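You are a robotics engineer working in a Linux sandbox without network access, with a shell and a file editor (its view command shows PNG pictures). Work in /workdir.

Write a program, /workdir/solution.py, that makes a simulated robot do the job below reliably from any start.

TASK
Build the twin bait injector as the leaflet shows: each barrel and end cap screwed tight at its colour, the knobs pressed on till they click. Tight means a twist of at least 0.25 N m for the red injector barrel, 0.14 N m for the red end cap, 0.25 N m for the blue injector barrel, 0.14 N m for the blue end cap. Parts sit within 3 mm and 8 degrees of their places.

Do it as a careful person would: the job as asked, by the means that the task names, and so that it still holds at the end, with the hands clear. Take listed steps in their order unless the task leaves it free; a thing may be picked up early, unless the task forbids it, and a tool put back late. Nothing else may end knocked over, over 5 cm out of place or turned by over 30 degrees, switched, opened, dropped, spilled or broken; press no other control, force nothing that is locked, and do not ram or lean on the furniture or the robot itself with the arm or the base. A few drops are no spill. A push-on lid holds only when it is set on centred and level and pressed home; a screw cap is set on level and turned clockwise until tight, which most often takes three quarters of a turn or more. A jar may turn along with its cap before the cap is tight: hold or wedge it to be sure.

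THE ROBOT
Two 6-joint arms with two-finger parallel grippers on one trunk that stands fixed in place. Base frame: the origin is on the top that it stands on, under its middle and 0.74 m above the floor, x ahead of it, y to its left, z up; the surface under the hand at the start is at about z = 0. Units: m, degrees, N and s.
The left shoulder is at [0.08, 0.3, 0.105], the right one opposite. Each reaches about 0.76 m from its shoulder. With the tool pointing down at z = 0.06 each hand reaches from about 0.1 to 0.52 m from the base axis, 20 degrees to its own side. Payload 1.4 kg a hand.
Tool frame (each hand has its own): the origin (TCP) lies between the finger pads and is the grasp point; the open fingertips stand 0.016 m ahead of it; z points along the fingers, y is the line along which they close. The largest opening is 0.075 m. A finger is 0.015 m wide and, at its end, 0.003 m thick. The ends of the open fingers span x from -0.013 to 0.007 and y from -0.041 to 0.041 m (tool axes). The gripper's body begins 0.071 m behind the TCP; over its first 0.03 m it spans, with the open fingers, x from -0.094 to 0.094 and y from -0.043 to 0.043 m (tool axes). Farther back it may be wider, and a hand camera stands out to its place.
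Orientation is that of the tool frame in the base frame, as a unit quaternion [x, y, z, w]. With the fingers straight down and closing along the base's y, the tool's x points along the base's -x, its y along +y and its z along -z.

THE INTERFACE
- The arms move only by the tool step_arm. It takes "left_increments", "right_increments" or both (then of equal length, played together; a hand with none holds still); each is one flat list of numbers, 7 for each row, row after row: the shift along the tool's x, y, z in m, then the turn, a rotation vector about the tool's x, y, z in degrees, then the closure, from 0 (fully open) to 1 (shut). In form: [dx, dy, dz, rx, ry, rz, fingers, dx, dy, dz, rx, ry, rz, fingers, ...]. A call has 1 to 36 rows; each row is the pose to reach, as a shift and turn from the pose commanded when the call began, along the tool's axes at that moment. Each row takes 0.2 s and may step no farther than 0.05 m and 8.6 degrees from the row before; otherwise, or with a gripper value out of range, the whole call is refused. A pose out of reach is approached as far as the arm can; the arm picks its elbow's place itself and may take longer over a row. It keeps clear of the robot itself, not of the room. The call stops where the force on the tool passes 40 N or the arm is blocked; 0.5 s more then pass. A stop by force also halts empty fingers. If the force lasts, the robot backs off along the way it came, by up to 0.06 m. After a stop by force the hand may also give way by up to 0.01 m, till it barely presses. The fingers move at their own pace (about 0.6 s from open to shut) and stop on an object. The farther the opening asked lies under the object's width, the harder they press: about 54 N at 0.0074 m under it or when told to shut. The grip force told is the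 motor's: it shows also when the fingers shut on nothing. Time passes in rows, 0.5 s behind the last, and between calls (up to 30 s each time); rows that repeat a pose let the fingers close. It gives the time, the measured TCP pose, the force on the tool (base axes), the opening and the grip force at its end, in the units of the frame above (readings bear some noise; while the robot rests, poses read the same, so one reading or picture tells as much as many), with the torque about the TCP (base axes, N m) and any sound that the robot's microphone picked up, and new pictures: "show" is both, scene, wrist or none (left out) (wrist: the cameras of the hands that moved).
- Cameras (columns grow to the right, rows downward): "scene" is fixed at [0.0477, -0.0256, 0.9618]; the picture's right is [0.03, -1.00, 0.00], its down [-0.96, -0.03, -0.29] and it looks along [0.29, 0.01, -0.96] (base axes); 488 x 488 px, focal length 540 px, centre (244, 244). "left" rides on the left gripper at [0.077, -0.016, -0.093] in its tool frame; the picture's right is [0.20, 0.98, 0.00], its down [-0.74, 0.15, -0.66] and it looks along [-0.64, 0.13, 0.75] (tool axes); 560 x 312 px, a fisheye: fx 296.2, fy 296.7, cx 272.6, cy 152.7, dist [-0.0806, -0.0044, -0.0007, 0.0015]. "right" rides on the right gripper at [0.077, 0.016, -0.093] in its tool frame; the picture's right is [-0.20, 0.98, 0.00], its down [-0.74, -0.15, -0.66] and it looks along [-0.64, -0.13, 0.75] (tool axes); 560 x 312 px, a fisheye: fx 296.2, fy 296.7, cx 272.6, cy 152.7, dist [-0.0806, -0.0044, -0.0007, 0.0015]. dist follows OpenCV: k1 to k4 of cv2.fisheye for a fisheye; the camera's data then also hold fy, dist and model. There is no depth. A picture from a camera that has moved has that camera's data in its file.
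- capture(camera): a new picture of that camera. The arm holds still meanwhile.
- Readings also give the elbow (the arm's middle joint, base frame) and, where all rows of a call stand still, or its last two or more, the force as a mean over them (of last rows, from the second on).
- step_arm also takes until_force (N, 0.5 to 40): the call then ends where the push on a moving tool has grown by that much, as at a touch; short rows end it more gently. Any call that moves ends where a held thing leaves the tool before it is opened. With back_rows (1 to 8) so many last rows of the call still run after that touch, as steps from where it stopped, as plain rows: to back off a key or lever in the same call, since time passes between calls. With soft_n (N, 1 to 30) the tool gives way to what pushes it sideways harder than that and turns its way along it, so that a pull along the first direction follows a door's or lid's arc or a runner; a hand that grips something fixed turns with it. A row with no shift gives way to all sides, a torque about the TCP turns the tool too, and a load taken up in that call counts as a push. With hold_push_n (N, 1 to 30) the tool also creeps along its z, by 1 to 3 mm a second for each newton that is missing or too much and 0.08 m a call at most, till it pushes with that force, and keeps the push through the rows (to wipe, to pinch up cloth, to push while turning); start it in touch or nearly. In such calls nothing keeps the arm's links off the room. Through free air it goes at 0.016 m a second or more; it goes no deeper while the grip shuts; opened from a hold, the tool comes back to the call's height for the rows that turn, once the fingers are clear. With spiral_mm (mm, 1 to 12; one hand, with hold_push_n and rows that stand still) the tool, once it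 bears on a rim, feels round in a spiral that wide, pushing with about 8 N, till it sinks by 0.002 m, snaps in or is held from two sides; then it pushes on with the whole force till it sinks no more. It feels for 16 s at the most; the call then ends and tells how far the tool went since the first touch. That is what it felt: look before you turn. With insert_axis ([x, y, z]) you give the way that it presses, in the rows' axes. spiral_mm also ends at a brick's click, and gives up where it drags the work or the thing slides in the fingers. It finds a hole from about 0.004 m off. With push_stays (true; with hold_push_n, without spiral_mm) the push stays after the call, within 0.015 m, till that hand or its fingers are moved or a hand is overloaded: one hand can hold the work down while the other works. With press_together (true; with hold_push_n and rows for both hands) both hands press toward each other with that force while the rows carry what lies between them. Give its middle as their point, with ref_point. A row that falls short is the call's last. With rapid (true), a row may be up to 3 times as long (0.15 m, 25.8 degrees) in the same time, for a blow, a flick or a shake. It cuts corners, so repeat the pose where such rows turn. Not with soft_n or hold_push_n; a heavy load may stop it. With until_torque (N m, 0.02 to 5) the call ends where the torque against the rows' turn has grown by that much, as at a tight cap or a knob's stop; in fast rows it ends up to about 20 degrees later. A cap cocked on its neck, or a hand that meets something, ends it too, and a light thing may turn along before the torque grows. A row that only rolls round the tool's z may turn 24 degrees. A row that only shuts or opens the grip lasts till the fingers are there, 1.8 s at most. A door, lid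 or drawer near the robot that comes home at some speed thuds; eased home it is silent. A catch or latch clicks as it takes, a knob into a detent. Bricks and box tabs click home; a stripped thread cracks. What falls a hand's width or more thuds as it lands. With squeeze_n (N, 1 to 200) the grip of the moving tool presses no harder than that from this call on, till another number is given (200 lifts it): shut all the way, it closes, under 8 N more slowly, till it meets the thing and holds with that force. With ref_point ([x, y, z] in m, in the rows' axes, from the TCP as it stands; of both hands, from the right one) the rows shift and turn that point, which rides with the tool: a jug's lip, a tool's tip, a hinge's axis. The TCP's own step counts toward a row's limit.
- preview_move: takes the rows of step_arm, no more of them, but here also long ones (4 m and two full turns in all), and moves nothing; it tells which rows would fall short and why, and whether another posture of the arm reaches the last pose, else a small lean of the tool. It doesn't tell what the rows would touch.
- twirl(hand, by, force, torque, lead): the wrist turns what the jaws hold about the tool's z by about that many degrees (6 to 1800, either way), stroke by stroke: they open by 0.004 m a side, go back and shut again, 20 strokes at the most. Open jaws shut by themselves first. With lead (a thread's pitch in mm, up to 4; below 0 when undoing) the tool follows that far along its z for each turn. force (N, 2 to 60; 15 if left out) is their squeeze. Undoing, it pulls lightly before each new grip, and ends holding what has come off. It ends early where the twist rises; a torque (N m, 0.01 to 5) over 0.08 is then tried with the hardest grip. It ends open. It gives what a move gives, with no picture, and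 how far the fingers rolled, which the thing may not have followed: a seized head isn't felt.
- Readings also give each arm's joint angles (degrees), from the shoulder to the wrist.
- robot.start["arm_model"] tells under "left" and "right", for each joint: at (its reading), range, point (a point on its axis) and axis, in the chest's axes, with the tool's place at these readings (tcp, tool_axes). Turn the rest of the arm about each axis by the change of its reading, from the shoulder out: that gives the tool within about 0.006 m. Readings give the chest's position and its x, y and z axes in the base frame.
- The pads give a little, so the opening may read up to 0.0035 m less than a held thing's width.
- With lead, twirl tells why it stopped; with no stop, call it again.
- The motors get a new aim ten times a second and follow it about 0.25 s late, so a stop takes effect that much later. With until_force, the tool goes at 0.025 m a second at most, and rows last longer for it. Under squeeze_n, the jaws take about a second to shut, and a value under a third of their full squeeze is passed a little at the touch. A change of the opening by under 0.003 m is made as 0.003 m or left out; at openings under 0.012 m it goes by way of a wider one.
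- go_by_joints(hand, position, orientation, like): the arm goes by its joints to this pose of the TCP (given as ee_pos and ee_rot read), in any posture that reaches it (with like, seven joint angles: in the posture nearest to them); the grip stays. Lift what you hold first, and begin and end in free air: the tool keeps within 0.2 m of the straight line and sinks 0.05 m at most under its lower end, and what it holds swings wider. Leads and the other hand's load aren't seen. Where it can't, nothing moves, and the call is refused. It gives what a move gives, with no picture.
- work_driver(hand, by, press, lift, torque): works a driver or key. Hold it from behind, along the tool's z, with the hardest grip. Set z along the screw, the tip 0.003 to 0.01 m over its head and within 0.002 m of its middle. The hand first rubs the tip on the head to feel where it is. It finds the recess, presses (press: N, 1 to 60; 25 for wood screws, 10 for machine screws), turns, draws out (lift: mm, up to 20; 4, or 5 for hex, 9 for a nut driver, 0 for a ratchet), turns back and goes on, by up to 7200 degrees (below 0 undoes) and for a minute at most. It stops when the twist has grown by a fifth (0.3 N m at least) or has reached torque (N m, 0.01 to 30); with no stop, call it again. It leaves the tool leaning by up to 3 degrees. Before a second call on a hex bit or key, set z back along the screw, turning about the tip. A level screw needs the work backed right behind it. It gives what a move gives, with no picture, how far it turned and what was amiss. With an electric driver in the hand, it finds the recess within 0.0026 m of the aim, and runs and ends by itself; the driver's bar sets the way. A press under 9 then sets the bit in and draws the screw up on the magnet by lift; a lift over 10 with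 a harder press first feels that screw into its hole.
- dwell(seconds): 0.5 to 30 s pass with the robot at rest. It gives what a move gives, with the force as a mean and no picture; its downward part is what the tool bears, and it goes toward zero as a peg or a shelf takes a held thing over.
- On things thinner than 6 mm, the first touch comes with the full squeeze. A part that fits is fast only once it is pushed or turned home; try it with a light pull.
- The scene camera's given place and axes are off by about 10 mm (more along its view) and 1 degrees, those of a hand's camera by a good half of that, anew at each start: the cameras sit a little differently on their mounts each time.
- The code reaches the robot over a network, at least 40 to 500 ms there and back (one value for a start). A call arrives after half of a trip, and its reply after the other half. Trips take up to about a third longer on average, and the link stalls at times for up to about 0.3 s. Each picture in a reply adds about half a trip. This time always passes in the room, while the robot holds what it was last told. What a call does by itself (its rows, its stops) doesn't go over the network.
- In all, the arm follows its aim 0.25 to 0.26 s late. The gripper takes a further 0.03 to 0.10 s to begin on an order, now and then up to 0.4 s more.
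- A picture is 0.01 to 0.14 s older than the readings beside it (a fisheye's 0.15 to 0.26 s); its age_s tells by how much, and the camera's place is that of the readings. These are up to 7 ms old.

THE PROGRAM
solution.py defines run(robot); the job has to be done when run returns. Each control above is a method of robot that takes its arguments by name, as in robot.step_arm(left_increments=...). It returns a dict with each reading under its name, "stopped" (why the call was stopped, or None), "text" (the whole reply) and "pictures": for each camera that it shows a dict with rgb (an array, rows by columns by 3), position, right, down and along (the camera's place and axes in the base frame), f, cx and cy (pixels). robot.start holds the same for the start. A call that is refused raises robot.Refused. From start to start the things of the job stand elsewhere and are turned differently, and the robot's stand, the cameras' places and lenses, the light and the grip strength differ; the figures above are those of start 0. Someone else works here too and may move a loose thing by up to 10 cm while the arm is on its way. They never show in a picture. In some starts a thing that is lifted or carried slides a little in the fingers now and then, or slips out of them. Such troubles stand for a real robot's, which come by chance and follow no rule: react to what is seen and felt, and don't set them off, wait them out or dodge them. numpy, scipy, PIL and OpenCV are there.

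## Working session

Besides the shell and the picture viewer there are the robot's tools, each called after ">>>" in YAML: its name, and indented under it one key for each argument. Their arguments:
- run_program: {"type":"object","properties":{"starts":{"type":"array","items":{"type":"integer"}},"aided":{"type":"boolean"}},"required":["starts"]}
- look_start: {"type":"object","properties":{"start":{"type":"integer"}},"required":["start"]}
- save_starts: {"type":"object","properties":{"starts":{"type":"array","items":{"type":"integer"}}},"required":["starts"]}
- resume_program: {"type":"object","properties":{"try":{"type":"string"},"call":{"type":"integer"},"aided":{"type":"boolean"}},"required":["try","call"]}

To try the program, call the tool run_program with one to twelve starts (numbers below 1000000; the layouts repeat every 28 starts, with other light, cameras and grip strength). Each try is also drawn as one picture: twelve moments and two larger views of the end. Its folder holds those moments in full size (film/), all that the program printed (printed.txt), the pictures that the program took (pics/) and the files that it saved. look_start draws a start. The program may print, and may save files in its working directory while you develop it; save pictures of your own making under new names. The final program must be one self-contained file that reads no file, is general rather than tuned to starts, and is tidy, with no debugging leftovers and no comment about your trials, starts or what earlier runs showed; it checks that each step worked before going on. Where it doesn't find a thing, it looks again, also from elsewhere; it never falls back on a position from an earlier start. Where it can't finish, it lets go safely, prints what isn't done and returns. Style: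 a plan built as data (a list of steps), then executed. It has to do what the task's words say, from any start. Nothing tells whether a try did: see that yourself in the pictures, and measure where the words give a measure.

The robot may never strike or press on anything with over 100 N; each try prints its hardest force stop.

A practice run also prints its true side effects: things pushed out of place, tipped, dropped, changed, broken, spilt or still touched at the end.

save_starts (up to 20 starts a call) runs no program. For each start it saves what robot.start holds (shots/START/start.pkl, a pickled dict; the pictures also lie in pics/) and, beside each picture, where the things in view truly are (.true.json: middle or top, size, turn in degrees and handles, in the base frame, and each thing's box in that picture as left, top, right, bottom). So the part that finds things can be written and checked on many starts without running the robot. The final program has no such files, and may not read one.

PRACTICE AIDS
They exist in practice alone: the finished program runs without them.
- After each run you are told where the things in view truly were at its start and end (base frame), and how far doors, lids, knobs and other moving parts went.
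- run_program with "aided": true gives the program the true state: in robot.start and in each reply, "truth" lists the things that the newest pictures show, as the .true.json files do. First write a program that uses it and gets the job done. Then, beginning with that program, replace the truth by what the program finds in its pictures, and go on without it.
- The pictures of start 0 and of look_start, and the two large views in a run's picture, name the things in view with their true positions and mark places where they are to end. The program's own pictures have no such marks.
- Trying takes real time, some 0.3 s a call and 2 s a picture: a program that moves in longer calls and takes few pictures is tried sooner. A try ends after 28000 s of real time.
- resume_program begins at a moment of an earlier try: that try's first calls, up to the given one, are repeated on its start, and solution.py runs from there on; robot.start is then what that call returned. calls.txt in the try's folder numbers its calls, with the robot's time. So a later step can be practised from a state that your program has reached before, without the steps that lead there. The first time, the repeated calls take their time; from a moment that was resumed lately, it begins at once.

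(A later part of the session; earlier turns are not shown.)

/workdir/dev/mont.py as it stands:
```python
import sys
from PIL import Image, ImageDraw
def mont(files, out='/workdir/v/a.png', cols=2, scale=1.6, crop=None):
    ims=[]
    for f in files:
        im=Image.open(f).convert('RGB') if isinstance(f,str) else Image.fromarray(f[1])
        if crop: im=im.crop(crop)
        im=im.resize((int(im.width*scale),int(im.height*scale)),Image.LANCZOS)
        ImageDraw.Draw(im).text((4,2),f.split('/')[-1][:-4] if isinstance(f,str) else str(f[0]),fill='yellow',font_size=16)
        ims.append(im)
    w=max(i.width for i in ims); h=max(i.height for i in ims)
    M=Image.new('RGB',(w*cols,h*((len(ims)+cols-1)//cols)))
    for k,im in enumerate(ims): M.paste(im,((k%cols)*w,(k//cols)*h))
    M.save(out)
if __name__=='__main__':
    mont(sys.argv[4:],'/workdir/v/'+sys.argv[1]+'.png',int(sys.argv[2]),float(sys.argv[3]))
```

```bash
cd /workdir && cat src/h_parts.py src/i_bench.py
```

```text
# ---------------------------------------------------------------- the parts


class Kind:
    """What parts of one sort share: their shape, and how they are best handled."""

    def __init__(self, name, shape, lying=None, round=True, symmetric=False):
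        self.name, self.shape, self.round, self.symmetric = name, shape, round, symmetric
        self.rests = np.array([0, 180] + ([lying] if lying else []))
        self.skin = skin(shape.solids, 4.0)
        self.height = shape.corners[:, 2].max()
        core = thinned((shape.points - 0.9 * shape.outward)[norm(shape.one - shape.two) > 0], shape.radius / 3)
        self.core = core[shape.distance(core) > -2]
        self.rim = thinned(shape.corners, 5.0)

    def flipped(self, pose):
        return pose @ shift(z=self.height) @ rx(180)

    def tidy(self, pose):
        """The same pose with a round part's y axis level, and a symmetric part's top up."""
        if self.symmetric and pose[2, 2] < 0:
            pose = self.flipped(pose)
        if self.round:
            pose = shift(*pose[:3, 3]) @ rz(heading(pose[:3, 2])) @ ry(angle_between(pose[:3, 2], UP))
        return pose

    def levelled(self, pose):
        """The pose made exactly upright or upside down, if it nearly is."""
        if abs(pose[2, 2]) < 0.997:
            return pose
        return about(apply(pose, self.shape.centre), turning(pose[:3, 2], np.sign(pose[2, 2]) * UP)) @ pose

    def motion(self, before, after):
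        """The least motion that takes the part from one pose to another that it looks the same in."""
        spin = turning(before[:3, 2], after[:3, 2]) if self.round else after @ inv(before)
        middles = [apply(pose, self.shape.centre) for pose in (before, after)]
        return frame(spin[:3, :3], middles[1]) @ shift(*-middles[0])


KINDS = {
    "insert": Kind("insert", INSERT, 68), "ring": Kind("ring", RING, symmetric=True), "rod": Kind("rod", ROD, 94),
    "knob": Kind("knob", KNOB, 90), "brace": Kind("brace", BRACE, round=False, symmetric=True),
    "link": Kind("link", LINK, round=False, symmetric=True),
    **{f"{colour} barrel": Kind("barrel", barrel_shape(colour), 94) for colour in ("red", "blue")},
    **{f"{colour} cap": Kind("cap", cap_shape(colour)) for colour in ("red", "blue")}}


def shots_of(point, shots, most):
    """The shots that show a point best."""
    showing = [shot for shot in shots if sample(shot.mask, shot.pixels(point)[None])[0] > 0.5]
    return sorted(showing, key=lambda shot: norm(shot.camera[:3, 3] - point))[:most]


def coverage(kind, poses, shots):
    """How much of the part, at each of the poses, falls on its colour; what is hidden counts half."""
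    points, total = apply(poses, kind.core).astype(np.float32), 0.0
    for shot in shots:
        uv = shot.pixels(points)
        total = total + np.mean(sample(shot.mask, uv) * (sample(shot.layer(kind.shape.colour), uv) - 0.5), -1)
    return 0.5 + total / len(shots)


def spill(kind, pose, shots):
    """How much of the rim just outside the part has its colour too."""
    coloured = area = 0.0
    for shot in shots:
        inside = shot.silhouette([(kind.shape, pose)])
        rim = (cv2.dilate(inside, np.ones((9, 9))) - cv2.dilate(inside, np.ones((3, 3)))) * shot.mask
        coloured, area = coloured + np.sum(rim * shot.layer(kind.shape.colour)), area + rim.sum()
    return coloured / (area + 1)


def hole_votes(kind, pose, shots, end, around):
    """Votes for a small hole in the top (end 1) or the bottom (end -1), and none in the other end."""
    for height, facing in ((0, -1), (kind.height, 1)):
        for shot in shots:
            if facing * pose[:3, 2] @ unit(shot.camera[:3, 3] - pose[:3, 3]) > 0.35:
                middle, face = (np.median(sample(shot.rgb, shot.pixels(apply(pose, circle(r, height)))), 0) for r in (1.2, around))
                yield end * facing * (2 * ramp(norm(middle - face) / norm(face), 0.15, 0.45) - 1)


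def collar_votes(kind, pose, shots):
    """Votes for a barrel's collar being nearer to its bottom than to its top."""
    for shot in shots:
        across = unit(np.cross(UP, apply(inv(pose), shot.camera[:3, 3])))
        for side in (17.9, -17.9):
            uv = shot.pixels(apply(pose, side * across + np.array([[31, 33, 35], [54, 52, 50]])[..., None] * UP))
            lower, upper = sample(shot.layer(kind.shape.colour), uv).mean(1)
            yield (lower - upper) * sample(shot.mask, uv).min()


def right_way_up(kind, pose, shots):
    """The evidence, from -1 to 1, that the part's ends are not the other way round."""
    if kind.name == "barrel":
        return np.clip(sum(collar_votes(kind, pose, shots)), -1, 1)
    holes = {"knob": (-1, 5.6), "cap": (1, 12)}
    return np.clip(sum(hole_votes(kind, pose, shots, *holes[kind.name])), -1, 1) if kind.name in holes else 0.0


def gap_below(kind, poses, ground):
    points = apply(poses, kind.rim)
    return np.min(points[..., 2] - ground.height(points), -1)


def guess_poses(kind, place, shots, ground):
    """Resting poses near a place in which the part covers its colour best, the likeliest first."""
    random, centre, size = np.random.default_rng(0), kind.shape.centre, kind.shape.radius
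    if kind.round:
        turns = [ry(0), ry(180)] * 2 + [rz(yaw + tilt) @ ry(tilt) for yaw in range(0, 360, 60) for tilt in (50, 80, 100)]
    else:
        turns = [rz(yaw) @ rx(roll) for yaw in range(0, 180, 20) for roll in (0, 90)]
    poses = shift(*place) @ np.array(turns)
    poses[:, 2, 3] -= gap_below(kind, poses @ shift(*-centre), ground)
    for scale in np.geomspace(1, 0.08, 14):
        steps = random.normal(size=(len(poses), 9, 6)) * scale * [*[3 + size / 5] * 3, 12, 12, 12]
        steps[:, 0], steps[:, 1:5, 3:], steps[:2, :, 3:] = 0, 0, 0
        tries = poses[:, None] @ twist(steps)
        tries[:, 3:7, 2, 3] -= gap_below(kind, tries[:, 3:7] @ shift(*-centre), ground)
        scores = coverage(kind, tries @ shift(*-centre), shots)
        scores -= 0.01 * np.maximum(np.abs(gap_below(kind, tries @ shift(*-centre), ground)) - 1.5, 0)
        poses, best = tries[np.arange(len(tries)), scores.argmax(1)], scores.max(1)
    return [(best[k], poses[k] @ shift(*-centre)) for k in np.argsort(-best)]


def identify(kind, place, shots, others, ground):
    """The poses that a part near a place may have, each with its merit, the best first."""
    guesses, starts, axis = guess_poses(kind, place, shots, ground), [], 2 if kind.round else 0
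    for score, pose in sorted(guesses, key=lambda guess: abs(guess[1][2, 2]) < 0.9999):
        if score > guesses[0][0] - 0.06 and all(abs(pose[:3, axis] @ other[:3, axis]) < 0.92 for other in starts):
            starts.append(pose)
    fits = [fit_pose(kind.shape, pose, shots, others, (3, 3, 3, 15, 15, 15), (5, 4, 3, 2, 1.5)) for pose in starts]
    if not kind.symmetric:
        fits += [fit_pose(kind.shape, kind.flipped(pose), shots, others, (3, 3, 3, 12, 12, 12), (4, 3, 2, 1.5))
                 for pose, _ in sorted(fits, key=lambda fit: -fit[1])[:5]]
    merits = [share / 2 + coverage(kind, pose, shots) - 0.5 - spill(kind, pose, shots) / 4
              - 0.01 * max(abs(gap_below(kind, pose, ground)) - 2, 0) + 0.08 * right_way_up(kind, pose, shots)
              - 0.05 * ramp(np.abs(angle_between(pose[:3, 2], UP) - kind.rests).min(), 4, 12) for pose, share in fits]
    return [(merits[k], kind.tidy(fits[k][0])) for k in np.argsort(merits)[::-1]]


def seek_part(kind, shots, others, ground, allowed):
    """The best fit of a part at the places that have most of its colour."""
    blur = kind.shape.radius / 2.5 / CELL
    tint = allowed * np.max([cv2.GaussianBlur(floor_map(shots, kind.shape.colour, z), (0, 0), blur) for z in (10, 22, 33)], 0)
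    best, least = (0.0, None), max(0.4 * tint.max(), 0.08)
    for _ in range(4):
        if tint.max() < least or best[0] > 0.6:
            break
        place = np.append(GRID[np.unravel_index(tint.argmax(), tint.shape)], 18)
        tint[norm(GRID - place[:2]) < kind.shape.radius + 8] = 0
        showing = shots_of(place, shots, 4)
        if showing:
            best = max(best, identify(kind, place, showing, others, ground)[0], key=lambda fit: fit[0])
    return best


class Part:
    """One part of the injector: where it lies, and its seat in the block's frame."""

    def __init__(self, name, kind, side, seat, home=None):
        self.name, self.kind, self.side, self.seat, self.home = name, KINDS[kind], side, seat, home
        self.pose = self.fitted = None

    @property
    def centre(self):
        return apply(self.pose, self.kind.shape.centre)


def parts_list():
    parts = []
    for colour, side in (("red", "left"), ("blue", "right")):
        x, inner = -BOSS_X * SIDES[side], 38 * SIDES[side]
        parts += [Part(f"{colour} barrel", f"{colour} barrel", side, shift(x, 0, 37)),
                  Part(f"{colour} cap", f"{colour} cap", side, shift(x, 0, 111)),
                  Part(f"ring at {colour}", "ring", side, shift(x, 0, BODY_TOP), shift(-inner, -35, 21)),
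                  Part(f"rod at {colour}", "rod", side, shift(x, 0, 56), shift(inner, 88, BOARD_TOP))]
    parts += [Part("brace", "brace", "left", shift(z=79), shift(0, -92, 20)),
              Part("link", "link", "right", shift(z=148), shift(0, -92, 20))]
    for colour, side in (("red", "left"), ("blue", "right")):
        x = -BOSS_X * SIDES[side]
        parts += [Part(f"insert at {colour}", "insert", side, shift(x, 0, BOSS_TOP - 11)),
                  Part(f"knob at {colour}", "knob", side, shift(x, 0, 156))]
    return {part.name: part for part in parts}


# ---------------------------------------------------------------- what is known of the bench

PARK = np.array([20, 0, 85, 60, 0, 0.0])
SURVEY = np.array([[40, 5, 88, 70, -35, 110], [30, -25, 110, 85, -35, 110], [15, -10, 100, 70, -35, 110],
                   [-8, 5, 88, 85, -20, 45], [-22, 5, 88, 85, -20, 45], [-30, -10, 100, 85, 0, 0],
                   [-30, 5, 88, 85, 35, -110], [-10, 5, 88, 85, 35, -110], [5, -18, 105, 85, 35, -110],
                   [10, -10, 100, 85, 0, 0]], float)
LEANS = [(0, 0)] + [(lean, way) for lean in (20, 40) for way in range(0, 360, 45)]
VIEW_TURNS = np.array([rz(way) @ ry(lean) @ rz(roll) @ DOWN for lean, way in LEANS for roll in range(0, 360, 15)])


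def mirrored(q, side):
    return q * [side, 1, 1, 1, side, side]


class Bench:
    """The arms, and what their cameras have shown of the things on the table."""

    def __init__(self, robot):
        self.calibration = Calibration()
        self.arms = {name: Arm(robot, name, self.calibration) for name in SIDES}
        self.parts = parts_list()
        self.fixed, self.clutter = [(MAST, np.eye(4))], np.zeros(EXTENT, np.float32)
        self.overview = []

    @property
    def block(self):
        return self.calibration.landmark("block")

    def loose(self, *but):
        return [(part.kind.shape, part.pose) for part in self.parts.values() if part.pose is not None and part not in but]

    def things(self, *but):
        landmarks = [(LANDMARKS[name], self.calibration.landmark(name)) for name in sorted(self.calibration.known)
                     if name not in but]
        return self.fixed + landmarks + self.loose(*but)

    def obstacles(self, *but):
        return Obstacles(self.things(*but, *(arm.held for arm in self.arms.values())), self.clutter)

    def ground(self):
        """What loose parts can rest on."""
        slabs = [(SLAB, self.calibration.landmark(f"{name} board")) for name in SIDES]
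        return Obstacles(slabs + [(BLOCK, self.block)], 0 * self.clutter, widened=False)

    def wake(self):
        """Raises the hands and learns how each camera sits, from the fingers seen against the wall."""
        for arm in self.arms.values():
            arm.follow(arm.paced([arm.q, arm.q - [0, 10, 0, 0, 0, 0], np.array([arm.q[0], *PARK[1:]])]), rest=0)
            arm.aim = mirrored(PARK, arm.side)
            arm.retrack()
            for swing in (0, -12, 12, -25):
                arm.follow(arm.paced([arm.q, mirrored(PARK + [swing, 0, 0, 0, 0, 0], arm.side)]))
                if self.calibration.fit_fingers(arm.picture()) > 0.6:
                    break

    def sweep(self, arm):
        shots = []
        for q in mirrored(SURVEY, arm.side):
            arm.follow(arm.paced([arm.q, q]))
            shots.append(arm.picture())
        arm.follow(arm.paced([arm.q, mirrored(PARK, arm.side)]), rest=0)
        if arm.gains is None:
            casts = [cast for cast in map(table_cast, (shot.rgb for shot in shots)) if cast is not None]
            arm.gains = np.median(casts, 0) if casts else np.ones(3)
            for shot in shots:
                shot.rgb *= arm.gains
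        for shot in shots:
            shot.settle(*self.calibration.place(shot, self.calibration.state))
        return shots

    def find_landmarks(self, names, shots):
        """Finds these landmarks anew; a place whose edges do not fit is passed over for the next best."""
        calibration, others = self.calibration, self.fixed + self.loose()
        for shot in shots:
            shot.ignore()
        allowed = {name: Obstacles(self.fixed, 0 * self.clutter).height(GRID, 16) == 0 for name in names}
        state, covariance = calibration.state.copy(), calibration.covariance.copy()
        for _ in range(4):
            calibration.state, calibration.covariance = state.copy(), covariance.copy()
            for name in names:
                found = (seek_block(shots, allowed[name]) if name == "block"
                         else seek_board(shots, allowed[name], SIDES[name.split()[0]]))
                calibration.set_landmark(name, *found[1:], (12, 12, 5))
            shares = calibration.update(shots, others)
            doubtful = [name for name in names if sum(shares.get((shot, name), 0) > 0.6 for shot in shots) < 2]
            if not doubtful:
                return
            for name in doubtful:
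                allowed[name] &= norm(GRID - calibration.landmark(name)[:2, 3]) > 30
        calibration.state, calibration.covariance = state, covariance
        calibration.known -= set(names)
        raise Failure(f"the {doubtful[0]} was not found")

    def survey(self):
        """Looks over the whole table and finds the landmarks."""
        self.overview = [shot for arm in self.arms.values() for shot in self.sweep(arm)]
        self.understand(self.overview)

    def resurvey(self):
        for arm in self.arms.values():
            self.park(arm)
        self.overview = [shot for arm in self.arms.values() for shot in self.sweep(arm)]
        self.calibration.update(self.overview, self.loose())

    def understand(self, shots):
        self.find_landmarks(["left board", "right board"], shots)
        self.fixed = [(MAST, np.eye(4)), (LEAFLET, seek_leaflet(shots))]
        self.find_landmarks(["block"], shots)
        for part in sorted(self.parts.values(), key=lambda part: part.home is None):
            if part.home is not None:
                part.pose = self.calibration.landmark(f"{part.side} board") @ part.home
            if not self.confirm(part, shots):
                self.seek(part, shots)
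        for kind in ("insert", "knob"):
            left, right = (self.parts[f"{kind} at {colour}"] for colour in ("red", "blue"))
            lefts = [0 if part.pose is None else part.pose[1, 3] for part in (left, right)]
            if lefts[0] < lefts[1]:
                left.pose, right.pose = right.pose, left.pose
        for shot in shots:
            shot.ignore()
        self.clutter = seek_clutter(shots, self.things())

    def lookalikes(self, part):
        """What else has the part's colour, and the leaflet, which has them all."""
        family = {"black": "dark", "grey": "pale"}
        things = self.things(part) + [(mark, self.block) for mark in BLOCK_MARKS]
        things += [(shape, self.calibration.landmark(f"{name} board")) for name, shape in SOCKETS.items()]
        wanted = family.get(part.kind.shape.colour, part.kind.shape.colour)
        return self.fixed + [(shape, pose) for shape, pose in things if family.get(shape.colour, shape.colour) == wanted]

    def confirm(self, part, shots, sigma=(2, 2, 1, 1, 1, 2), reaches=(3, 3, 2, 1.5)):
        """Whether the shots show the part about where it is thought to be; its pose is refined if so."""
        if part.pose is None:
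            return False
        for shot in shots:
            shot.ignore()
        shots = shots_of(part.centre, shots, 5) if len(shots) > 1 else shots
        pose, share = fit_pose(part.kind.shape, part.pose, shots, self.things(part), sigma, reaches)
        part.score = share
        if share > 0.4:
            part.pose = pose
        return share > 0.4

    def seek(self, part, shots, wrong=()):
        """Searches the shots for a part; its pose is None if it is not found."""
        for shot in shots:
            shot.ignore(self.lookalikes(part))
        allowed = (GRID[..., 0] > 90) & (GRID[..., 0] < 660) & (np.abs(GRID[..., 1]) < 620)
        for place in wrong:
            allowed &= norm(GRID - place[:2]) > 10
        score, pose = seek_part(part.kind, shots, self.things(part), self.ground(), allowed)
        part.score = score
        part.pose = pose if score > 0.25 else None
        return part.pose is not None

    def look(self, arm):
        shot = arm.picture()
        if arm.held:
            arm.held.pose = arm.tool @ arm.grip
        shot.shares = self.calibration.update([shot], self.loose())
        log("  look", {name: round(float(share), 2) for (_, name), share in shot.shares.items()}, self.calibration.state[self.calibration.index["block"]])
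        for part in self.parts.values():
            if part.fitted is not None:
                part.pose = self.block @ part.fitted
        if arm.held:
            arm.held.pose = shot.tool @ arm.grip
        shot.ignore()
        return shot

    def arms_for(self, point):
        """The arms that may work at a point, the nearer one first."""
        return sorted((arm for arm in self.arms.values() if point[1] * arm.side > -170), key=lambda arm: -point[1] * arm.side)

    def park(self, arm):
        goal = mirrored(PARK, arm.side)
        if np.abs(arm.aim - goal).max() > 3:
            arm.travel(goal, self.obstacles(), rest=0)

    def use(self, arm):
        """Gets the other arm out of this one's way."""
        for other in self.arms.values():
            if other is not arm:
                self.park(other)
        return arm

    def inspect(self, part):
        """Looks at a part from several sides until its pose is beyond doubt; gives the shots."""
        kind, shots, place = part.kind, [], part.centre
        arm = self.use(self.arms_for(place)[0])
        for slant in (50, 50, 20, 55, 40):
            shots.append(self.view(arm, place, 120 + kind.shape.radius, shots, [part], slant))
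            shots[-1].ignore(self.lookalikes(part))
            if len(shots) > 1:
                fits = identify(kind, place, shots[-4:], self.things(part), self.ground())
                merit, pose = fits[0]
                rival = max([other for other, odd in fits if angle_between(odd[:3, 2], pose[:3, 2]) > 25], default=0)
                log("inspect", part.name, len(shots), merit, rival, pose[:3, 3], angle_between(pose[:3, 2], UP), heading(pose[:3, 2]))
                if merit > 0.62 - 0.03 * len(shots) and merit - rival > 0.21 - 0.035 * len(shots):
                    part.pose = kind.levelled(pose)
                    return shots
                if merit < 0.25:
                    break
                place = apply(pose, kind.shape.centre)
        part.pose = None
        return shots

    def locate(self, part):
        """Makes sure of where a part lies, and searches for it if it is not where it was."""
        shots, wrong = [], []
        for _ in range(5):
            if part.pose is None and not (shots and self.seek(part, shots, wrong)):
                self.resurvey()
                shots = []
                if not self.seek(part, self.overview, wrong[1:]):
                    continue
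            wrong.append(part.centre)
            shots = self.inspect(part)
            if part.pose is not None:
                return
        raise Failure(f"the {part.name} was not found")

    def view(self, arm, point, distance, earlier=(), but=(), slant=40):
        """Takes a picture of a point from about this distance, and from another side than earlier shots."""
        mount, obstacles = self.calibration.mount(arm.name)[:3, 3], self.obstacles()
        ray = unit([0, 0, 60] - mount)
        distances = np.repeat(distance * np.array([1, 1.2, 1.5, 1.9]), len(VIEW_TURNS))
        tools = np.tile(VIEW_TURNS, (4, 1, 1))
        tools[:, :3, 3] = point - np.einsum("nij,nj->ni", tools[:, :3, :3], mount + ray * distances[:, None])
        q, sights = arm.joints(tools), -tools[:, :3, :3] @ ray
        merit = -distances / 30 - np.abs(q - arm.q).max(1) / 60 - np.abs(angle_between(sights, UP) - slant) / 12
        if earlier:
            merit += np.min([np.minimum(angle_between(sights, shot.camera[:3, 3] - point), 65) for shot in earlier], 0) / 10
        order = np.flatnonzero(joint_room(q) > 4)
        order = order[np.argsort(-merit[order])]
        spots = point + 7 * np.vstack([np.eye(3), -np.eye(3)[:2]])
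        screens = [(shape, inv(pose)) for shape, pose in self.things(*but)]
        for batch in np.array_split(order, len(order) // 40 + 1):
            for k in batch[arm.room(q[batch], arm.cloud(), obstacles, 12) >= 11] if len(batch) else ():
                eye = apply(tools[k], mount)
                if not any(shape.hides(apply(back, spots), apply(back, eye), start=0.06).any() for shape, back in screens):
                    try:
                        arm.travel(q[k], obstacles)
                    except NoWay:
                        continue
                    return self.look(arm)
        raise Failure("no free view")
```

```bash
cd /workdir && cat src/j_grips.py src/k_skills.py
```

```text
# ---------------------------------------------------------------- choosing grips

PAD = ConvexHull([(-5.2, 15.5), (6.5, 15.8), (6.7, -60), (-70, -60)]).equations
PAD_POINTS = [(0.5, 6), (0.5, 11), (-4, 9), (3, 12)]
HAND_CORNERS = {side: np.vstack([solid[ConvexHull(solid).vertices][::1 if len(solid) < 30 else 6] for solid in gripper_body(side)])
                for side in (1, -1)}


class Handling:
    """How parts of a kind are gripped and fitted.

    Bands are the (radius, from, to) of the stretches that the fingers can press on. The part
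    enters its seat from `entry` above it and is let go `drop` above it, held with the tool at
    most `tilt` off its axis.
    """

    def __init__(self, bands, squeeze, entry, tilt, drop=0.0, slack=0, step=2.0):
        self.bands, self.squeeze, self.entry, self.tilt = bands, squeeze, entry, tilt
        self.drop, self.slack, self.step = drop, slack, step


HANDLING = {
    "insert": Handling([(8.9, 11, 19), (4.9, 1, 11)], 15, entry=11, tilt=45, drop=3, slack=5),
    "ring": Handling([(18, 0.4, 4)], 5, entry=15, tilt=20, drop=5, step=1.0),
    "barrel": Handling([(19.2, 29.6, 41.7), (16.35, 0, 29.6), (16.35, 41.7, 85)], 30, entry=11, tilt=0, step=6.0),
    "brace": Handling([(22, 0, 8)], 25, entry=43, tilt=20),
    "rod": Handling([(12.5, 0, 12), (5.9, 12, 92)], 25, entry=66, tilt=40, step=8.0),
    "cap": Handling([(20.8, 0.4, 16)], 20, entry=54, tilt=30, slack=20),
    "link": Handling([(9.9, 0, 8)], 25, entry=18, tilt=30),
    "knob": Handling([(12, 5, 17)], 30, entry=10, tilt=35, slack=12)}


def inside_pad(points):
    """How far points in the tool's frame lie within the outline of a finger."""
    return -np.max(points[..., [0, 2]] @ PAD[:, :2].T + PAD[:, 2], -1)


def grip_options(kind):
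    """The sound ways to hold a part: its poses in the tool's frame, the widths, the tilts and the merits."""
    handling, options = HANDLING[kind.name], []
    tilts = np.arange(-50, 51, 5) if kind.symmetric else np.arange(-175, 181, 5)
    longest = min(max(high - low for _, low, high in handling.bands), 22)
    for radius, low, high in handling.bands:
        heights = np.arange(low + 0.25, high, 0.5)
        wider = [[x * np.sqrt(r * r - radius * radius), 0, z] for r, z0, z1 in handling.bands if r > radius
                 for x in np.linspace(-1, 1, 7) for z in (z0, z1)]
        for x, z in PAD_POINTS:
            for height in np.arange(high + 2, low - 2.1, -handling.step):
                grips = shift(x, 0, z) @ ry(180 + tilts) @ shift(z=-height)
                line = apply(grips, heights[:, None] * UP)
                contact = 0.5 * np.sum((inside_pad(line) > 1) & (line[..., 2] > -10), 1)
                sound = (contact >= min(4, 0.7 * (high - low))) & (apply(grips, kind.rim)[..., 2].min(1) > -58)
                if wider:
                    sound &= inside_pad(apply(grips, wider)).max(1) < -2
                merits = (3 * np.minimum(contact / longest, 1) - abs(height - kind.shape.centre[2]) / 60
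                          - norm(np.array([x - 0.5, z - 8])) / 8)
                options.append((grips[sound], np.full(sound.sum(), 2 * radius), tilts[sound], merits[sound]))
    return [np.concatenate(column) for column in zip(*options)]


class Station:
    """A pose in which an arm is to take or leave a part, coming from `rise` above it.

    The part may have any spin that looks the same, and may be left `slack` degrees askew to settle
    by itself. At a seat the camera should be able to watch it from a good angle.
    """

    def __init__(self, arm, kind, pose, obstacles, rise=25, slack=0, watch=False):
        self.arm, self.kind, self.pose, self.obstacles = arm, kind, pose, obstacles
        self.rise, self.slack, self.watch = rise, slack, watch
        spin, askew = np.meshgrid(np.arange(0, 360, 10 if kind.round else 180), np.unique([-slack, 0, slack]))
        self.poses = pose @ rz(spin.ravel()) @ ry(askew.ravel())
        self.poses[:, 2, 3] += apply(pose, kind.rim)[:, 2].min() - apply(self.poses, kind.rim)[..., 2].min(1)
        self.losses = 1.5 * (askew.ravel() != 0)

    def moved_to(self, pose):
        return Station(self.arm, self.kind, pose, self.obstacles, self.rise, self.slack, self.watch)

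    def promise(self, grips, widths):
        """For each grip and each spin of the part, the merit of the arm's posture; minus infinity for none."""
        tools = self.poses @ inv(grips)[:, None]
        merits = np.full(tools.shape[:2], -np.inf)
        grip, spin = np.nonzero(tools[..., 2, 2] < -0.45)
        tips = apply(tools[grip, spin], HAND_CORNERS[self.arm.side])
        free = np.all(tips[..., 2] > self.obstacles.height(tips) + 3, 1)
        grip, spin = grip[free], spin[free]
        for side in (1, -1):
            tips = apply(tools[grip, spin] @ shift(y=side * (widths[grip] / 2 + 1.5)), FINGER_TIP * [1, 0, 1])
            free = np.all(tips[..., 2] > self.obstacles.height(tips) + 1, 1)
            grip, spin = grip[free], spin[free]
        tools = tools[grip, spin]
        q = self.arm.joints(np.stack([tools, shift(z=self.rise) @ tools]))
        room = np.minimum(joint_room(q), q[..., 2] - 28).min(0)
        merit = -np.maximum(12 - room, 0) / 5 - (1 + tools[:, 2, 2]) * 3 - np.abs(q[0, :, 5]) / 200 - self.losses[spin]
        if self.watch:
            slant = angle_between(apply(tools, MOUNTS[self.arm.name][:3, 3]) - self.pose[:3, 3], UP)
            merit -= np.maximum(np.abs(slant - 45) - 12, 0) / 6
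        merits[grip, spin] = np.where(room > 3, merit, -np.inf)
        return merits

    def best(self, grip, width, promise):
        """The merit, the part's pose and the jaws' opening of the best way to be here with this grip."""
        best = (-np.inf, None, None)
        spins = np.argsort(-promise)[:np.sum(np.isfinite(promise))]
        for gap, loss in ((8, 0.0), (5, 0.6), (3, 2.0)):
            spins = spins[promise[spins] - loss > best[0]]
            if len(spins):
                q, opening = self.arm.joints(self.poses[spins] @ inv(grip)), min(width + 2 * gap, OPEN)
                room = self.arm.room(q, hand_cloud(self.arm.side, opening), self.obstacles, 0.8)
                merits = promise[spins] - loss - np.interp(room, [0, 1, 2, 4, 7, 11], [1e3, 5, 2.5, 1, 0.3, 0])
                if merits.max() > max(best[0], -100):
                    best = merits.max(), self.poses[spins[merits.argmax()]], opening
        return best


class Transfer:
    """A way for an arm to carry a part: the grip, where and how far open it is taken, and where it goes."""

    def __init__(self, merit=-np.inf, arm=None, grip=None, width=None, start=None, opening=None, sink=None):
        self.merit, self.arm, self.grip, self.width = merit, arm, grip, width
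        self.start, self.opening, self.sink = start, opening, sink


def best_transfer(grips, widths, merits, from_here, source, sink, best):
    """The better of `best` and the best transfer from the source to the sink."""
    kept = merits + from_here.max(1) > best.merit
    grips, widths, merits, from_here = grips[kept], widths[kept], merits[kept], from_here[kept]
    to_there = sink.promise(grips, widths)
    bounds = merits + from_here.max(1) + to_there.max(1)
    for k in np.argsort(-bounds)[:120]:
        if bounds[k] <= best.merit + 0.25:
            break
        taking, start, opening = source.best(grips[k], widths[k], from_here[k])
        if merits[k] + taking + to_there[k].max() > best.merit:
            merit = merits[k] + taking + sink.best(grips[k], widths[k], to_there[k])[0]
            if merit > best.merit:
                best = Transfer(merit, source.arm, grips[k], widths[k], start, opening, sink)
    return best


def free_spots(arm, obstacles, count):
    """Places on the bare table that have room around them and are handy for the arm."""
    room = cv2.distanceTransform((obstacles.height(GRID) < 1).astype(np.uint8), cv2.DIST_L2, 5) * CELL
    away = GRID - [60, 300 * arm.side]
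    merit = np.minimum(room, 75) / 15 - np.abs(norm(away) - 300) / 60 - np.maximum(np.abs(heading(away)) - 45, 0) / 20
    merit[(room < 35) | (GRID[..., 0] < 140) | (np.abs(GRID[..., 1]) > 520) | (GRID[..., 1] * arm.side < 0)] = -np.inf
    spots = []
    while len(spots) < count and np.isfinite(merit.max()):
        spots.append(GRID[np.unravel_index(merit.argmax(), merit.shape)])
        merit[norm(GRID - spots[-1]) < 90] = -np.inf
    return spots


def resting(kind, spot, way, tilt):
    """The pose of a part just above a spot on the table."""
    pose = shift(*spot) @ rz(way) @ ry(tilt) @ shift(*-kind.shape.centre)
    return shift(z=0.5 - apply(pose, kind.shape.corners)[:, 2].min()) @ pose


def seat_station(arm, part, seat, obstacles):
    handling = HANDLING[part.kind.name]
    return Station(arm, part.kind, shift(z=handling.drop) @ seat, obstacles, handling.entry - handling.drop + 8, watch=True)


def plan_transfer(bench, part):
    """The next move of a part: to its seat if a grip serves for that, else to a better pose on the table.

    A part that is upside down is first laid on its side; one on its side is stood up.
    """
    kind, obstacles, best = part.kind, bench.obstacles(part), Transfer()
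    grips, widths, tilts, merits = grip_options(kind)
    sources = [Station(arm, kind, part.pose, obstacles) for arm in bench.arms_for(part.centre)]
    sources = [(source, source.promise(grips, widths) - 1.5 * rank) for rank, source in enumerate(sources)]
    fitting = np.where(np.abs(tilts) <= HANDLING[kind.name].tilt, merits - np.abs(tilts) / 25, -np.inf)
    for source, from_here in sources:
        sink = seat_station(source.arm, part, bench.block @ part.seat, obstacles)
        best = best_transfer(grips, widths, fitting, from_here, source, sink, best)
    for tilt, loss in ((0, 5), (90, 12))[:1 if kind.symmetric else 2]:
        ways = range(0, 360, 45) if tilt else (0,) if kind.round else (0, 60, 120)
        for source, from_here in sources if best.merit < 2 - loss else ():
            for pose in (resting(kind, spot, way, tilt) for spot in free_spots(source.arm, obstacles, 3) for way in ways):
                sink = Station(source.arm, kind, pose, obstacles, slack=15 if tilt else HANDLING[kind.name].slack)
                steep = np.abs(np.abs(tilts) - 50) < 6
                onward = np.max(Station(source.arm, kind, pose, obstacles).promise(grips[steep], widths[steep])) + 1 if tilt else 0
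                best = best_transfer(grips, widths, merits + onward - loss, from_here, source, sink, best)
    if best.arm is None:
        raise NoWay(f"no grip was found for the {part.name}")
    return best


# ---------------------------------------------------------------- handling

BLOCK_WEIGHT, BLOCK_WIDTH = 11.0, 48.5
BLOCK_SKIN = skin(BLOCK.solids[:2], 8.0)
BLOCK_GRIPS = np.array([shift(17, 0, 28) @ DOWN, shift(-17, 0, 28) @ DOWN @ rz(180)])


def block_is_handy(x, y, yaw):
    return 165 < x < 300 and abs(y) < 60 and abs(abs(wrap(yaw)) - 90) < 30


def between_fingers(grip, kind):
    """The grip once the closing fingers have centred the part and squared it to their faces."""
    middle = apply(grip, kind.shape.centre)
    axis = unit(grip[:3, 2] * [1, 0, 1])
    across = np.array([0, 1 if kind.round else np.sign(grip[1, 1]), 0])
    return frame(np.transpose([np.cross(across, axis), across, axis]), middle * [1, 0, 1]) @ shift(*-kind.shape.centre)


class Builder:
    """The skills that the plan's steps call on."""

    def __init__(self, robot):
        self.robot, self.bench = robot, Bench(robot)

    def look_around(self):
        self.bench.wake()
        self.bench.survey()

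    def block_moves(self):
        """Ways to carry the block to a handy place with room around it, the best first."""
        bench = self.bench
        obstacles, start = bench.obstacles("block"), bench.calibration.pose_of("block")
        goals = np.array([(x, y, yaw) for x in range(180, 290, 15) for y in range(-45, 46, 15)
                          for yaw in (-108, -90, -72, 72, 90, 108)], float)
        poses = shift(*goals[:, :2].T) @ rz(goals[:, 2])
        room = cv2.distanceTransform((obstacles.height(GRID) < 1).astype(np.uint8), cv2.DIST_L2, 5) * CELL
        cells = ((apply(poses, BLOCK_SKIN)[..., :2] - CORNER) // CELL).astype(int)
        room = room[cells[..., 0], cells[..., 1]].min(1)
        turns = wrap(goals[:, 2] - start[2])
        merits = (np.minimum(room, 70) / 10 - np.abs(goals[:, 0] - 225) / 40 - np.abs(goals[:, 1]) / 30
                  - np.abs(np.abs(goals[:, 2]) - 90) / 30 - np.abs(turns) / 90 - (goals[:, 2] > 0))
        order = np.argsort(-merits)
        for k in order[room[order] > 12][:60]:
            for height in (24, 45, 70):
                share = np.linspace(0, 1, int(max(norm(goals[k, :2] - start[:2]) / 12, abs(turns[k]) / 5)) + 4)
                share = (1 - np.cos(np.pi * share)) / 2
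                x, y, yaw = (start + np.outer(share, [*goals[k, :2] - start[:2], turns[k]])).T
                way = shift(x, y, height) @ rz(yaw)
                if obstacles.clearance(apply(way, BLOCK_SKIN), 14).min() < 7:
                    continue
                for arm in bench.arms_for(start):
                    for grip in BLOCK_GRIPS:
                        q = arm.joints(np.concatenate([[bench.block], way, [poses[k]]]) @ grip)
                        if (joint_room(q).min() > 4 and q[:, 2].min() > 28
                                and arm.room(q, hand_cloud(arm.side, 66), obstacles, 8).min() >= 7):
                            yield arm, grip, inv(bench.block) @ way, goals[k]

    def bring_block(self):
        """Sets the block down where both arms can work on it."""
        bench, calibration = self.bench, self.bench.calibration
        while not block_is_handy(*calibration.pose_of("block")):
            arm, grip, way, goal = next(self.block_moves(), [None] * 4)
            if arm is None:
                raise NoWay("no way to move the block was found")
            log("block", arm.name, calibration.pose_of("block"), goal, way[0, 2, 3])
            bench.use(arm).opening = 66
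            arm.travel(arm.joints(shift(z=60) @ bench.block @ grip), bench.obstacles())
            self.watch_block(arm)
            arm.settle(bench.block @ grip, within=1.5)
            arm.jaws(0, 200)
            if abs(arm.width - BLOCK_WIDTH) > 5:
                raise Failure("the block was not gripped")
            tools = bench.block @ way @ grip
            lift = shift(z=np.linspace(-way[0, 2, 3], 0, 8))
            carried = np.concatenate([lift @ tools[0], tools, lift[::-1] @ tools[-1], np.repeat(lift[:1] @ tools[-1], 4, 0)])
            bearing = np.interp(np.arange(len(carried)), [-1, 3, len(carried) - 6, len(carried) - 1], [0, 1, 1, 0])
            calibration.set_landmark("block", *goal, (6, 6, 4))
            arm.follow(arm.joints(carried), free=False, upward=BLOCK_WEIGHT * bearing)
            log("  set down", untwist(inv(shift(*goal[:2]) @ rz(goal[2]) @ grip) @ arm.tool))
            arm.jaws(66)
            arm.rise(90, rest=4)
            self.watch_block(arm)

    def watch_block(self, arm):
        """Takes a picture in which the block has to be where it is thought to be."""
        shot = self.bench.look(arm)
        if shot.shares.get((shot, "block"), 0) < 0.55:
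            raise Failure("the block is not where it was")
        return shot

    def take(self, part, transfer):
        bench, kind, arm = self.bench, part.kind, self.bench.use(transfer.arm)
        tool, planned, arm.opening = transfer.start @ inv(transfer.grip), part.pose, transfer.opening
        top = apply(part.pose, kind.rim)[:, 2].max()
        arm.travel(arm.joints(arm.raised(tool, max(top + 32 - tool[2, 3], 30))), bench.obstacles())
        if not bench.confirm(part, [bench.look(arm)], (2, 2, 0.8, 1, 1, 2), (6, 3, 2, 1.5)):
            raise Failure(f"the {part.name} is not where it was")
        part.pose = kind.levelled(part.pose)
        log("take", part.name, part.score, untwist(kind.motion(planned, part.pose))[3:], part.centre - apply(planned, kind.shape.centre))
        tool = kind.motion(planned, part.pose) @ tool
        arm.glide(shift(z=12) @ tool)
        arm.settle(tool, step=4, within=1.0, tries=2)
        grip = between_fingers(inv(arm.tool) @ part.pose, kind)
        arm.jaws(0, HANDLING[kind.name].squeeze)
        log("  gripped", arm.width, transfer.width, untwist(inv(transfer.grip) @ grip))
        if not -5 < arm.width - transfer.width < 3:
            raise Failure(f"the {part.name} was not gripped")
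        arm.held, arm.grip, part.fitted = part, grip, None
        arm.rise(arm.tool[2, 3] + 35, step=6)

    def watch_held(self, arm, shot):
        """Measures how the held part sits in the fingers."""
        part, others = arm.held, self.bench.things(arm.held)
        for sigma, reaches in (((0.8, 0.3, 0.8, 0.5, 2, 0.5), (4, 3, 2, 1.5)), ((4, 0.3, 4, 0.5, 10, 0.5), (18, 12, 8, 5, 3, 2, 1.5))):
            pose, share = fit_pose(part.kind.shape, shot.tool @ arm.grip, [shot], others, sigma, reaches, shot.tool[:3, :3], 0.05)
            log("  held", share, untwist(inv(arm.grip) @ inv(shot.tool) @ pose))
            if share > 0.45:
                part.pose, arm.grip = pose, inv(shot.tool) @ pose
                return
        raise Failure(f"the {part.name} is not seen in the fingers")

    def carry(self, arm, station):
        """Brings the held part over a station; gives the pose for it there and the opening to let it go with."""
        width = arm.width + 1
        _, pose, opening = station.best(arm.grip, width, station.promise(arm.grip[None], np.array([width]))[0])
        if pose is None:
            raise NoWay(f"the {arm.held.name} cannot be set down with this grip")
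        hover = shift(z=station.rise) @ pose @ inv(arm.grip)
        arm.travel(arm.joints(arm.raised(hover, 15)), station.obstacles, rest=0)
        arm.glide(hover, step=5)
        return pose, opening

    def let_go(self, arm, opening):
        part, part.pose = arm.held, arm.tool @ arm.grip
        arm.jaws(opening)
        arm.held = None
        arm.rise(max(arm.tool[2, 3], apply(part.pose, part.kind.rim)[:, 2].max()) + 32, step=6, rest=4)

    def set_down(self, arm, station):
        pose, opening = self.carry(arm, station)
        planned = arm.grip
        self.watch_held(arm, self.bench.look(arm))
        arm.glide(shift(z=6) @ pose @ inv(arm.grip), step=5)
        arm.glide(shift(z=-1.5) @ pose @ inv(arm.grip), step=2, free=False)
        self.let_go(arm, opening)

    def seat_of(self, part, shot):
        return self.bench.block @ part.seat

    def insert(self, arm, station):
        """Lines the held part up over its seat by sight and lowers it; where it lands on a rim, it tries again."""
        bench, part = self.bench, arm.held
        handling = HANDLING[part.kind.name]
        pose, opening = self.carry(arm, station)
        spin = inv(station.pose) @ pose
        for attempt in range(8):
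            shot = self.watch_block(arm)
            self.watch_held(arm, shot)
            seat = self.seat_of(part, shot) @ spin
            log("  over", untwist(inv(seat) @ part.pose))
            tool = seat @ inv(arm.grip)
            arm.settle(shift(z=handling.entry + 2.5) @ tool, step=3, within=0.4)
            arm.glide(shift(z=max(handling.entry - 7, handling.drop)) @ tool, step=2, free=False)
            height = arm.tool[2, 3] - tool[2, 3]
            log("  entered", height, untwist(inv(seat) @ arm.tool @ arm.grip), arm.reply[arm.name + "_force"])
            if height < handling.entry - 3:
                arm.glide(shift(z=handling.drop - 1) @ tool, step=3, free=False)
                height = arm.tool[2, 3] - tool[2, 3]
                log("  lowered", height, untwist(inv(seat) @ arm.tool @ arm.grip), arm.reply[arm.name + "_force"])
                return opening
            bench.calibration.loosen("block", (0.3, 0.3, 0.2))
            arm.glide(shift(z=handling.entry + 6) @ tool, step=3)
        raise Failure(f"the {part.name} does not go into its place")

    def check_seat(self, part, arm):
        bench = self.bench
        bench.calibration.loosen("block", (0.5, 0.5, 0.3))
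        part.pose = bench.block @ part.seat
        shot = self.watch_block(arm)
        ok = bench.confirm(part, [shot], (0.7, 0.7, 3, 2, 2, 1), (8, 5, 3, 2, 1.5))
        log("check", part.name, ok, part.score, untwist(inv(part.seat) @ inv(bench.block) @ part.pose))
        part.fitted = inv(bench.block) @ part.pose

    def fetch(self, name):
        """Gets a part into a hand in a grip that serves to fit it; gives the transfer."""
        part = self.bench.parts[name]
        for _ in range(5):
            self.bench.locate(part)
            transfer = plan_transfer(self.bench, part)
            log("plan", name, transfer.arm.name, transfer.merit, transfer.sink.watch, transfer.sink.pose[:3, 3], untwist(transfer.grip))
            self.take(part, transfer)
            if transfer.sink.watch:
                return transfer
            self.set_down(transfer.arm, transfer.sink)
        raise Failure(f"the {name} could not be turned the right way")

    def fit(self, name):
        transfer = self.fetch(name)
        self.let_go(transfer.arm, self.insert(transfer.arm, transfer.sink))
        self.check_seat(self.bench.parts[name], transfer.arm)
```

```bash
cd /workdir && cat dev/rec.py dev/off.py dev/e9.py dev/e10.py dev/plot.py
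```

```text
# ---- development only: logging
import pickle, time, traceback
np.set_printoptions(precision=2, suppress=True, linewidth=200)
_logf = None
class Rec:
    def __init__(s, r): s.r, s.start, s.Refused, s.n, s.t, s.truth = r, r.start, r.Refused, 0, r.start['time'], {}
    def __getattr__(s, name):
        def call(**kw):
            o = getattr(s.r, name)(**kw); s.n += 1; s.t = o.get('time', s.t); s.last = o
            return o
        return call
REC = None; SHOTS = []
def log(*a):
    global _logf
    if _logf is None: _logf = open('log.txt', 'w')
    print('%4d %5.0f %4.0f' % (REC.n, REC.t, time.process_time()), *[np.round(x, 2) if isinstance(x, (float, np.floating)) else x for x in a], file=_logf, flush=True)
_picture = Arm.picture
def _pic(self):
    s = _picture(self); s.truth = REC.last.get('truth'); s.n = REC.n; s.tag = TAG[0]; s.raw = REC.last['pictures'][self.name]['rgb']; s.gains = self.gains; SHOTS.append(s); return s
Arm.picture = _pic
TAG = ['']
def save_shots(bench, extra=None):
    L = []
    for s in SHOTS:
        d = {k: v for k, v in s.__dict__.items() if k not in ('rgb', 'layers', 'floors', 'shares')}; d['gains'] = bench.arms[s.name].gains; L.append(d)
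    c = bench.calibration
    pickle.dump(dict(shots=L, cal=(c.state, c.covariance, c.known), fixed=[p for _, p in bench.fixed], extra=extra), open('shots.pkl', 'wb'))
import os, copyreg
def _strip(s):
    d = {k: v for k, v in s.__dict__.items() if k not in ('rgb', 'layers', 'floors', 'shares', 'mask')}; return _unstrip, (d,)
def _unstrip(d):
    s = Shot.__new__(Shot); s.__dict__.update(d); s.rgb = (s.raw * (1 if s.gains is None else s.gains)).astype(np.float32); s.layers = {}; s.floors = {}; s.mask = None; return s
def checkpoint(B, label):
    b = B.bench; c = b.calibration
    arms = {n: {k: (v.name if k == 'held' and v else v) for k, v in a.__dict__.items() if k not in ('robot', 'calibration', 'reply')} for n, a in b.arms.items()}
    parts = {n: {k: v for k, v in p.__dict__.items() if k not in ('kind', 'seat', 'home')} for n, p in b.parts.items()}
    pickle.dump(dict(cal=(c.state, c.covariance, c.known), arms=arms, parts=parts, fixed=b.fixed[-1][1], clutter=b.clutter.astype(np.float16)), open('ck_%d.pkl' % REC.n, 'wb'))
    log('CHECKPOINT', REC.n, label)
def restore(B, run, n):
    import glob
    D = pickle.load(open(glob.glob('/workdir/runs/%s*/ck_%d.pkl' % (run, n))[0], 'rb')); b = B.bench; c = b.calibration; REC.n = n
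    c.state, c.covariance, c.known = D['cal']; b.fixed = [(MAST, np.eye(4)), (LEAFLET, D['fixed'])]; b.clutter = D['clutter'].astype(np.float32)
    for k, d in D['parts'].items(): b.parts[k].__dict__.update(d)
    for k, d in D['arms'].items():
        b.arms[k].__dict__.update(d); b.arms[k].held = b.parts[d['held']] if d['held'] else None
def truth_of(name):
    return [(t['name'], t['centre'], t['tilt']) for t in SHOTS[-1].truth or [] if name in t['name'] and 'size' in t]
MOVES = []
_play = Arm.play
def _pl(self, aims, **o):
    q0, a0, t0 = self.q.copy(), self.aim.copy(), REC.t; _play(self, aims, **o)
    MOVES.append(dict(name=self.name, q0=q0, a0=a0, t0=t0, aims=np.array(aims), q=self.q.copy(), t=REC.t, n=REC.n, tag=TAG[0], F=np.array(self.reply[self.name + '_force'] + self.reply[self.name + '_ft_torque'])))
Arm.play = _pl
def save_moves(): pickle.dump(MOVES, open('moves.pkl', 'wb'))
import sys,glob,pickle,time; sys.path.insert(0,'/workdir/dev')
for _f in sorted(glob.glob('/workdir/src/[a-y]_*.py')): exec(compile(open(_f).read(),_f,'exec'))
from mont import mont
np.set_printoptions(precision=2,suppress=True,linewidth=200)
def overlay(shot,items,s=2,crop=None,others=[]):
    im=cv2.resize(np.clip(shot.rgb,0,255).astype(np.uint8),None,fx=s,fy=s,interpolation=cv2.INTER_CUBIC); U=[]
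    fing=[(a,inv(shot.camera)@b) for a,b in fingers_at(shot.tool,shot.opening)+others]
    for k,(shape,pose) in enumerate(items):
        view=inv(shot.camera)@pose; ch,ol=shot.visible_edges(shape,view,fing); uv=shot.project(apply(view,shape.points[ch])); U.append(uv)
        for (u,v),o in zip(uv,ol): cv2.circle(im,(int(((u+.5)*s-.5)*8),int(((v+.5)*s-.5)*8)),7,(255,0,255) if o else (0,255,255),-1,cv2.LINE_AA,3)
    if crop:
        c=(shot.pixels(apply(items[0][1],items[0][0].centre))*s).astype(int); im=np.pad(im,((crop,crop),(crop,crop),(0,0))); c=np.clip(c,0,[560*s,312*s]); im=im[c[1]:c[1]+2*crop,c[0]:c[0]+2*crop]
    return np.ascontiguousarray(im)
def ray(s,u,v):
    p=(np.array([u,v],float)-s.middle)/s.focal; r=norm(p); a=r
    k1,k2,k3,k4=s.distortion
    for i in range(20): q=a*a; a=r/(1+q*(k1+q*(k2+q*(k3+q*k4))))
    return s.camera[:3,:3]@np.r_[np.sin(a)*p/r,np.cos(a)]
def hit(s,u,v,z=0):
    d=ray(s,u,v); o=s.camera[:3,3]; return o+d*(z-o[2])/d[2]
def tri(*obs):
    A=0;b=0
    for s,u,v in obs: d=ray(s,u,v); P=np.eye(3)-np.outer(d,d); A=A+P; b=b+P@s.camera[:3,3]
    return np.linalg.solve(A,b)
def load(run):
    D=pickle.load(open(glob.glob('/workdir/runs/%s*'%run)[0]+'/shots.pkl','rb') if not run.startswith('/') else open(run+'/shots.pkl','rb')); S=[]
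    for d in D['shots']:
        s=Shot.__new__(Shot); s.__dict__.update(d); s.rgb=(s.raw*(1 if s.gains is None else s.gains)).astype(np.float32); s.layers={}; s.floors={}; S.append(s)
    cal=Calibration(); cal.state,cal.covariance,cal.known=D['cal']
    return cal,S,D
def bench_from(run):
    _,S,D=load(run); b=Bench.__new__(Bench); b.calibration=Calibration(); b.parts=parts_list(); b.arms={}; b.fixed=[(MAST,np.eye(4))]; b.clutter=np.zeros(EXTENT,np.float32)
    for s in S:
        if s.tag=='park': b.calibration.fit_fingers(s)
    b.overview=[s for s in S if s.tag=='survey']
    for s in b.overview: s.settle(*b.calibration.place(s,b.calibration.state))
    b.understand(b.overview); return b,S,D
def use(n): t=open('/workdir/dev/%s.py'%n).read(); exec(t[:t.rindex('\nif __name')].replace("exec(open('/workdir/dev/off.py').read())",''),globals())
def run(robot):
    global REC
    REC = Rec(robot); B = Builder(REC); b = B.bench
    try:
        TAG[0] = 'park'; b.wake(); TAG[0] = 'survey'; b.survey(); TAG[0] = ''
        for p in b.parts.values(): log(p.name, p.score, None if p.pose is None else (p.centre, angle_between(p.pose[:3, 2], UP)))
        checkpoint(B, 'surveyed'); B.bring_block(); checkpoint(B, 'block')
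        for n in ('insert at red', 'insert at blue', 'ring at red', 'ring at blue'):
            B.fit(n); checkpoint(B, n)
    except Exception: log(traceback.format_exc())
    save_shots(b)
def run(robot):
    global REC
    REC = Rec(robot); B = Builder(REC); b = B.bench; rng = np.random.default_rng(0)
    b.wake()
    for a, q0 in ((b.arms['left'], np.array([-40, 12, 95, 55, 5, 30.])), (b.arms['right'], np.array([-10, 35, 70, 45, -5, -30.]))):
        a.follow(a.paced([a.q, q0])); TAG[0] = 'stairs'; a.play([a.q.copy()] * 2)
        for sg, n in ((1, 40), (-1, 60), (1, 30)):
            for i in range(n): a.play([a.aim + sg * 0.055])
        TAG[0] = 'random'
        for i in range(70):
            d = rng.normal(0, 1, 6) * rng.choice([.2, .6, 1.5]) + .2 * (q0 - a.q); n = rng.choice([1, 3, 6]); start = a.q.copy()
            a.play([start + np.sign(d) * FRICTION + d * (k + 1) / n for k in range(n)] + [start + np.sign(d) * FRICTION + d] * rng.choice([0, 2, 4]))
            if i % 2: TAG[0] = 'after'; a.play([a.aim] * 6); TAG[0] = 'random'
    save_moves()
import numpy as np, cv2
def plots(panels,cols=3,W=520,H=300,out='/workdir/v/a.png'):
    M=np.full((H*((len(panels)+cols-1)//cols),W*cols,3),255,np.uint8); C=[(200,0,0),(0,0,220),(0,150,0),(0,140,220),(160,0,160),(0,0,0)]
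    for k,(title,series,*opt) in enumerate(panels):
        ox,oy=k%cols*W,k//cols*H; X=np.concatenate([np.ravel(s[0]) for s in series]); Y=np.concatenate([np.ravel(s[1]) for s in series])
        x0,x1,y0,y1=opt[0] if opt else (X.min(),X.max(),Y.min(),Y.max()); P=lambda x,y:(int(ox+45+(x-x0)/(x1-x0+1e-9)*(W-55)),int(oy+H-22-(y-y0)/(y1-y0+1e-9)*(H-42)))
        for lo,hi,ax in((x0,x1,0),(y0,y1,1)):
            st=10**np.floor(np.log10((hi-lo)/3+1e-9)); st*=5 if (hi-lo)/st>20 else 2 if (hi-lo)/st>9 else 1
            for v in np.arange(np.ceil(lo/st)*st,hi,st):
                a,b=(P(v,y0),P(v,y1)) if ax==0 else (P(x0,v),P(x1,v)); cv2.line(M,a,b,(225,225,225)); cv2.putText(M,'%g'%round(v,4),(a[0]-10,a[1]+14) if ax==0 else (a[0]-40,a[1]+4),0,.38,(0,0,0))
        cv2.putText(M,title,(ox+50,oy+14),0,.5,(0,0,0))
        for i,(x,y,*m) in enumerate(series):
            pts=[P(np.clip(a,x0,x1),np.clip(b,y0,y1)) for a,b in zip(x,y)]
            for p in pts: cv2.circle(M,p,2,C[i%6],-1)
            if m: cv2.polylines(M,[np.array(pts)],False,C[i%6],1,cv2.LINE_AA)
    cv2.imwrite(out,M)
```

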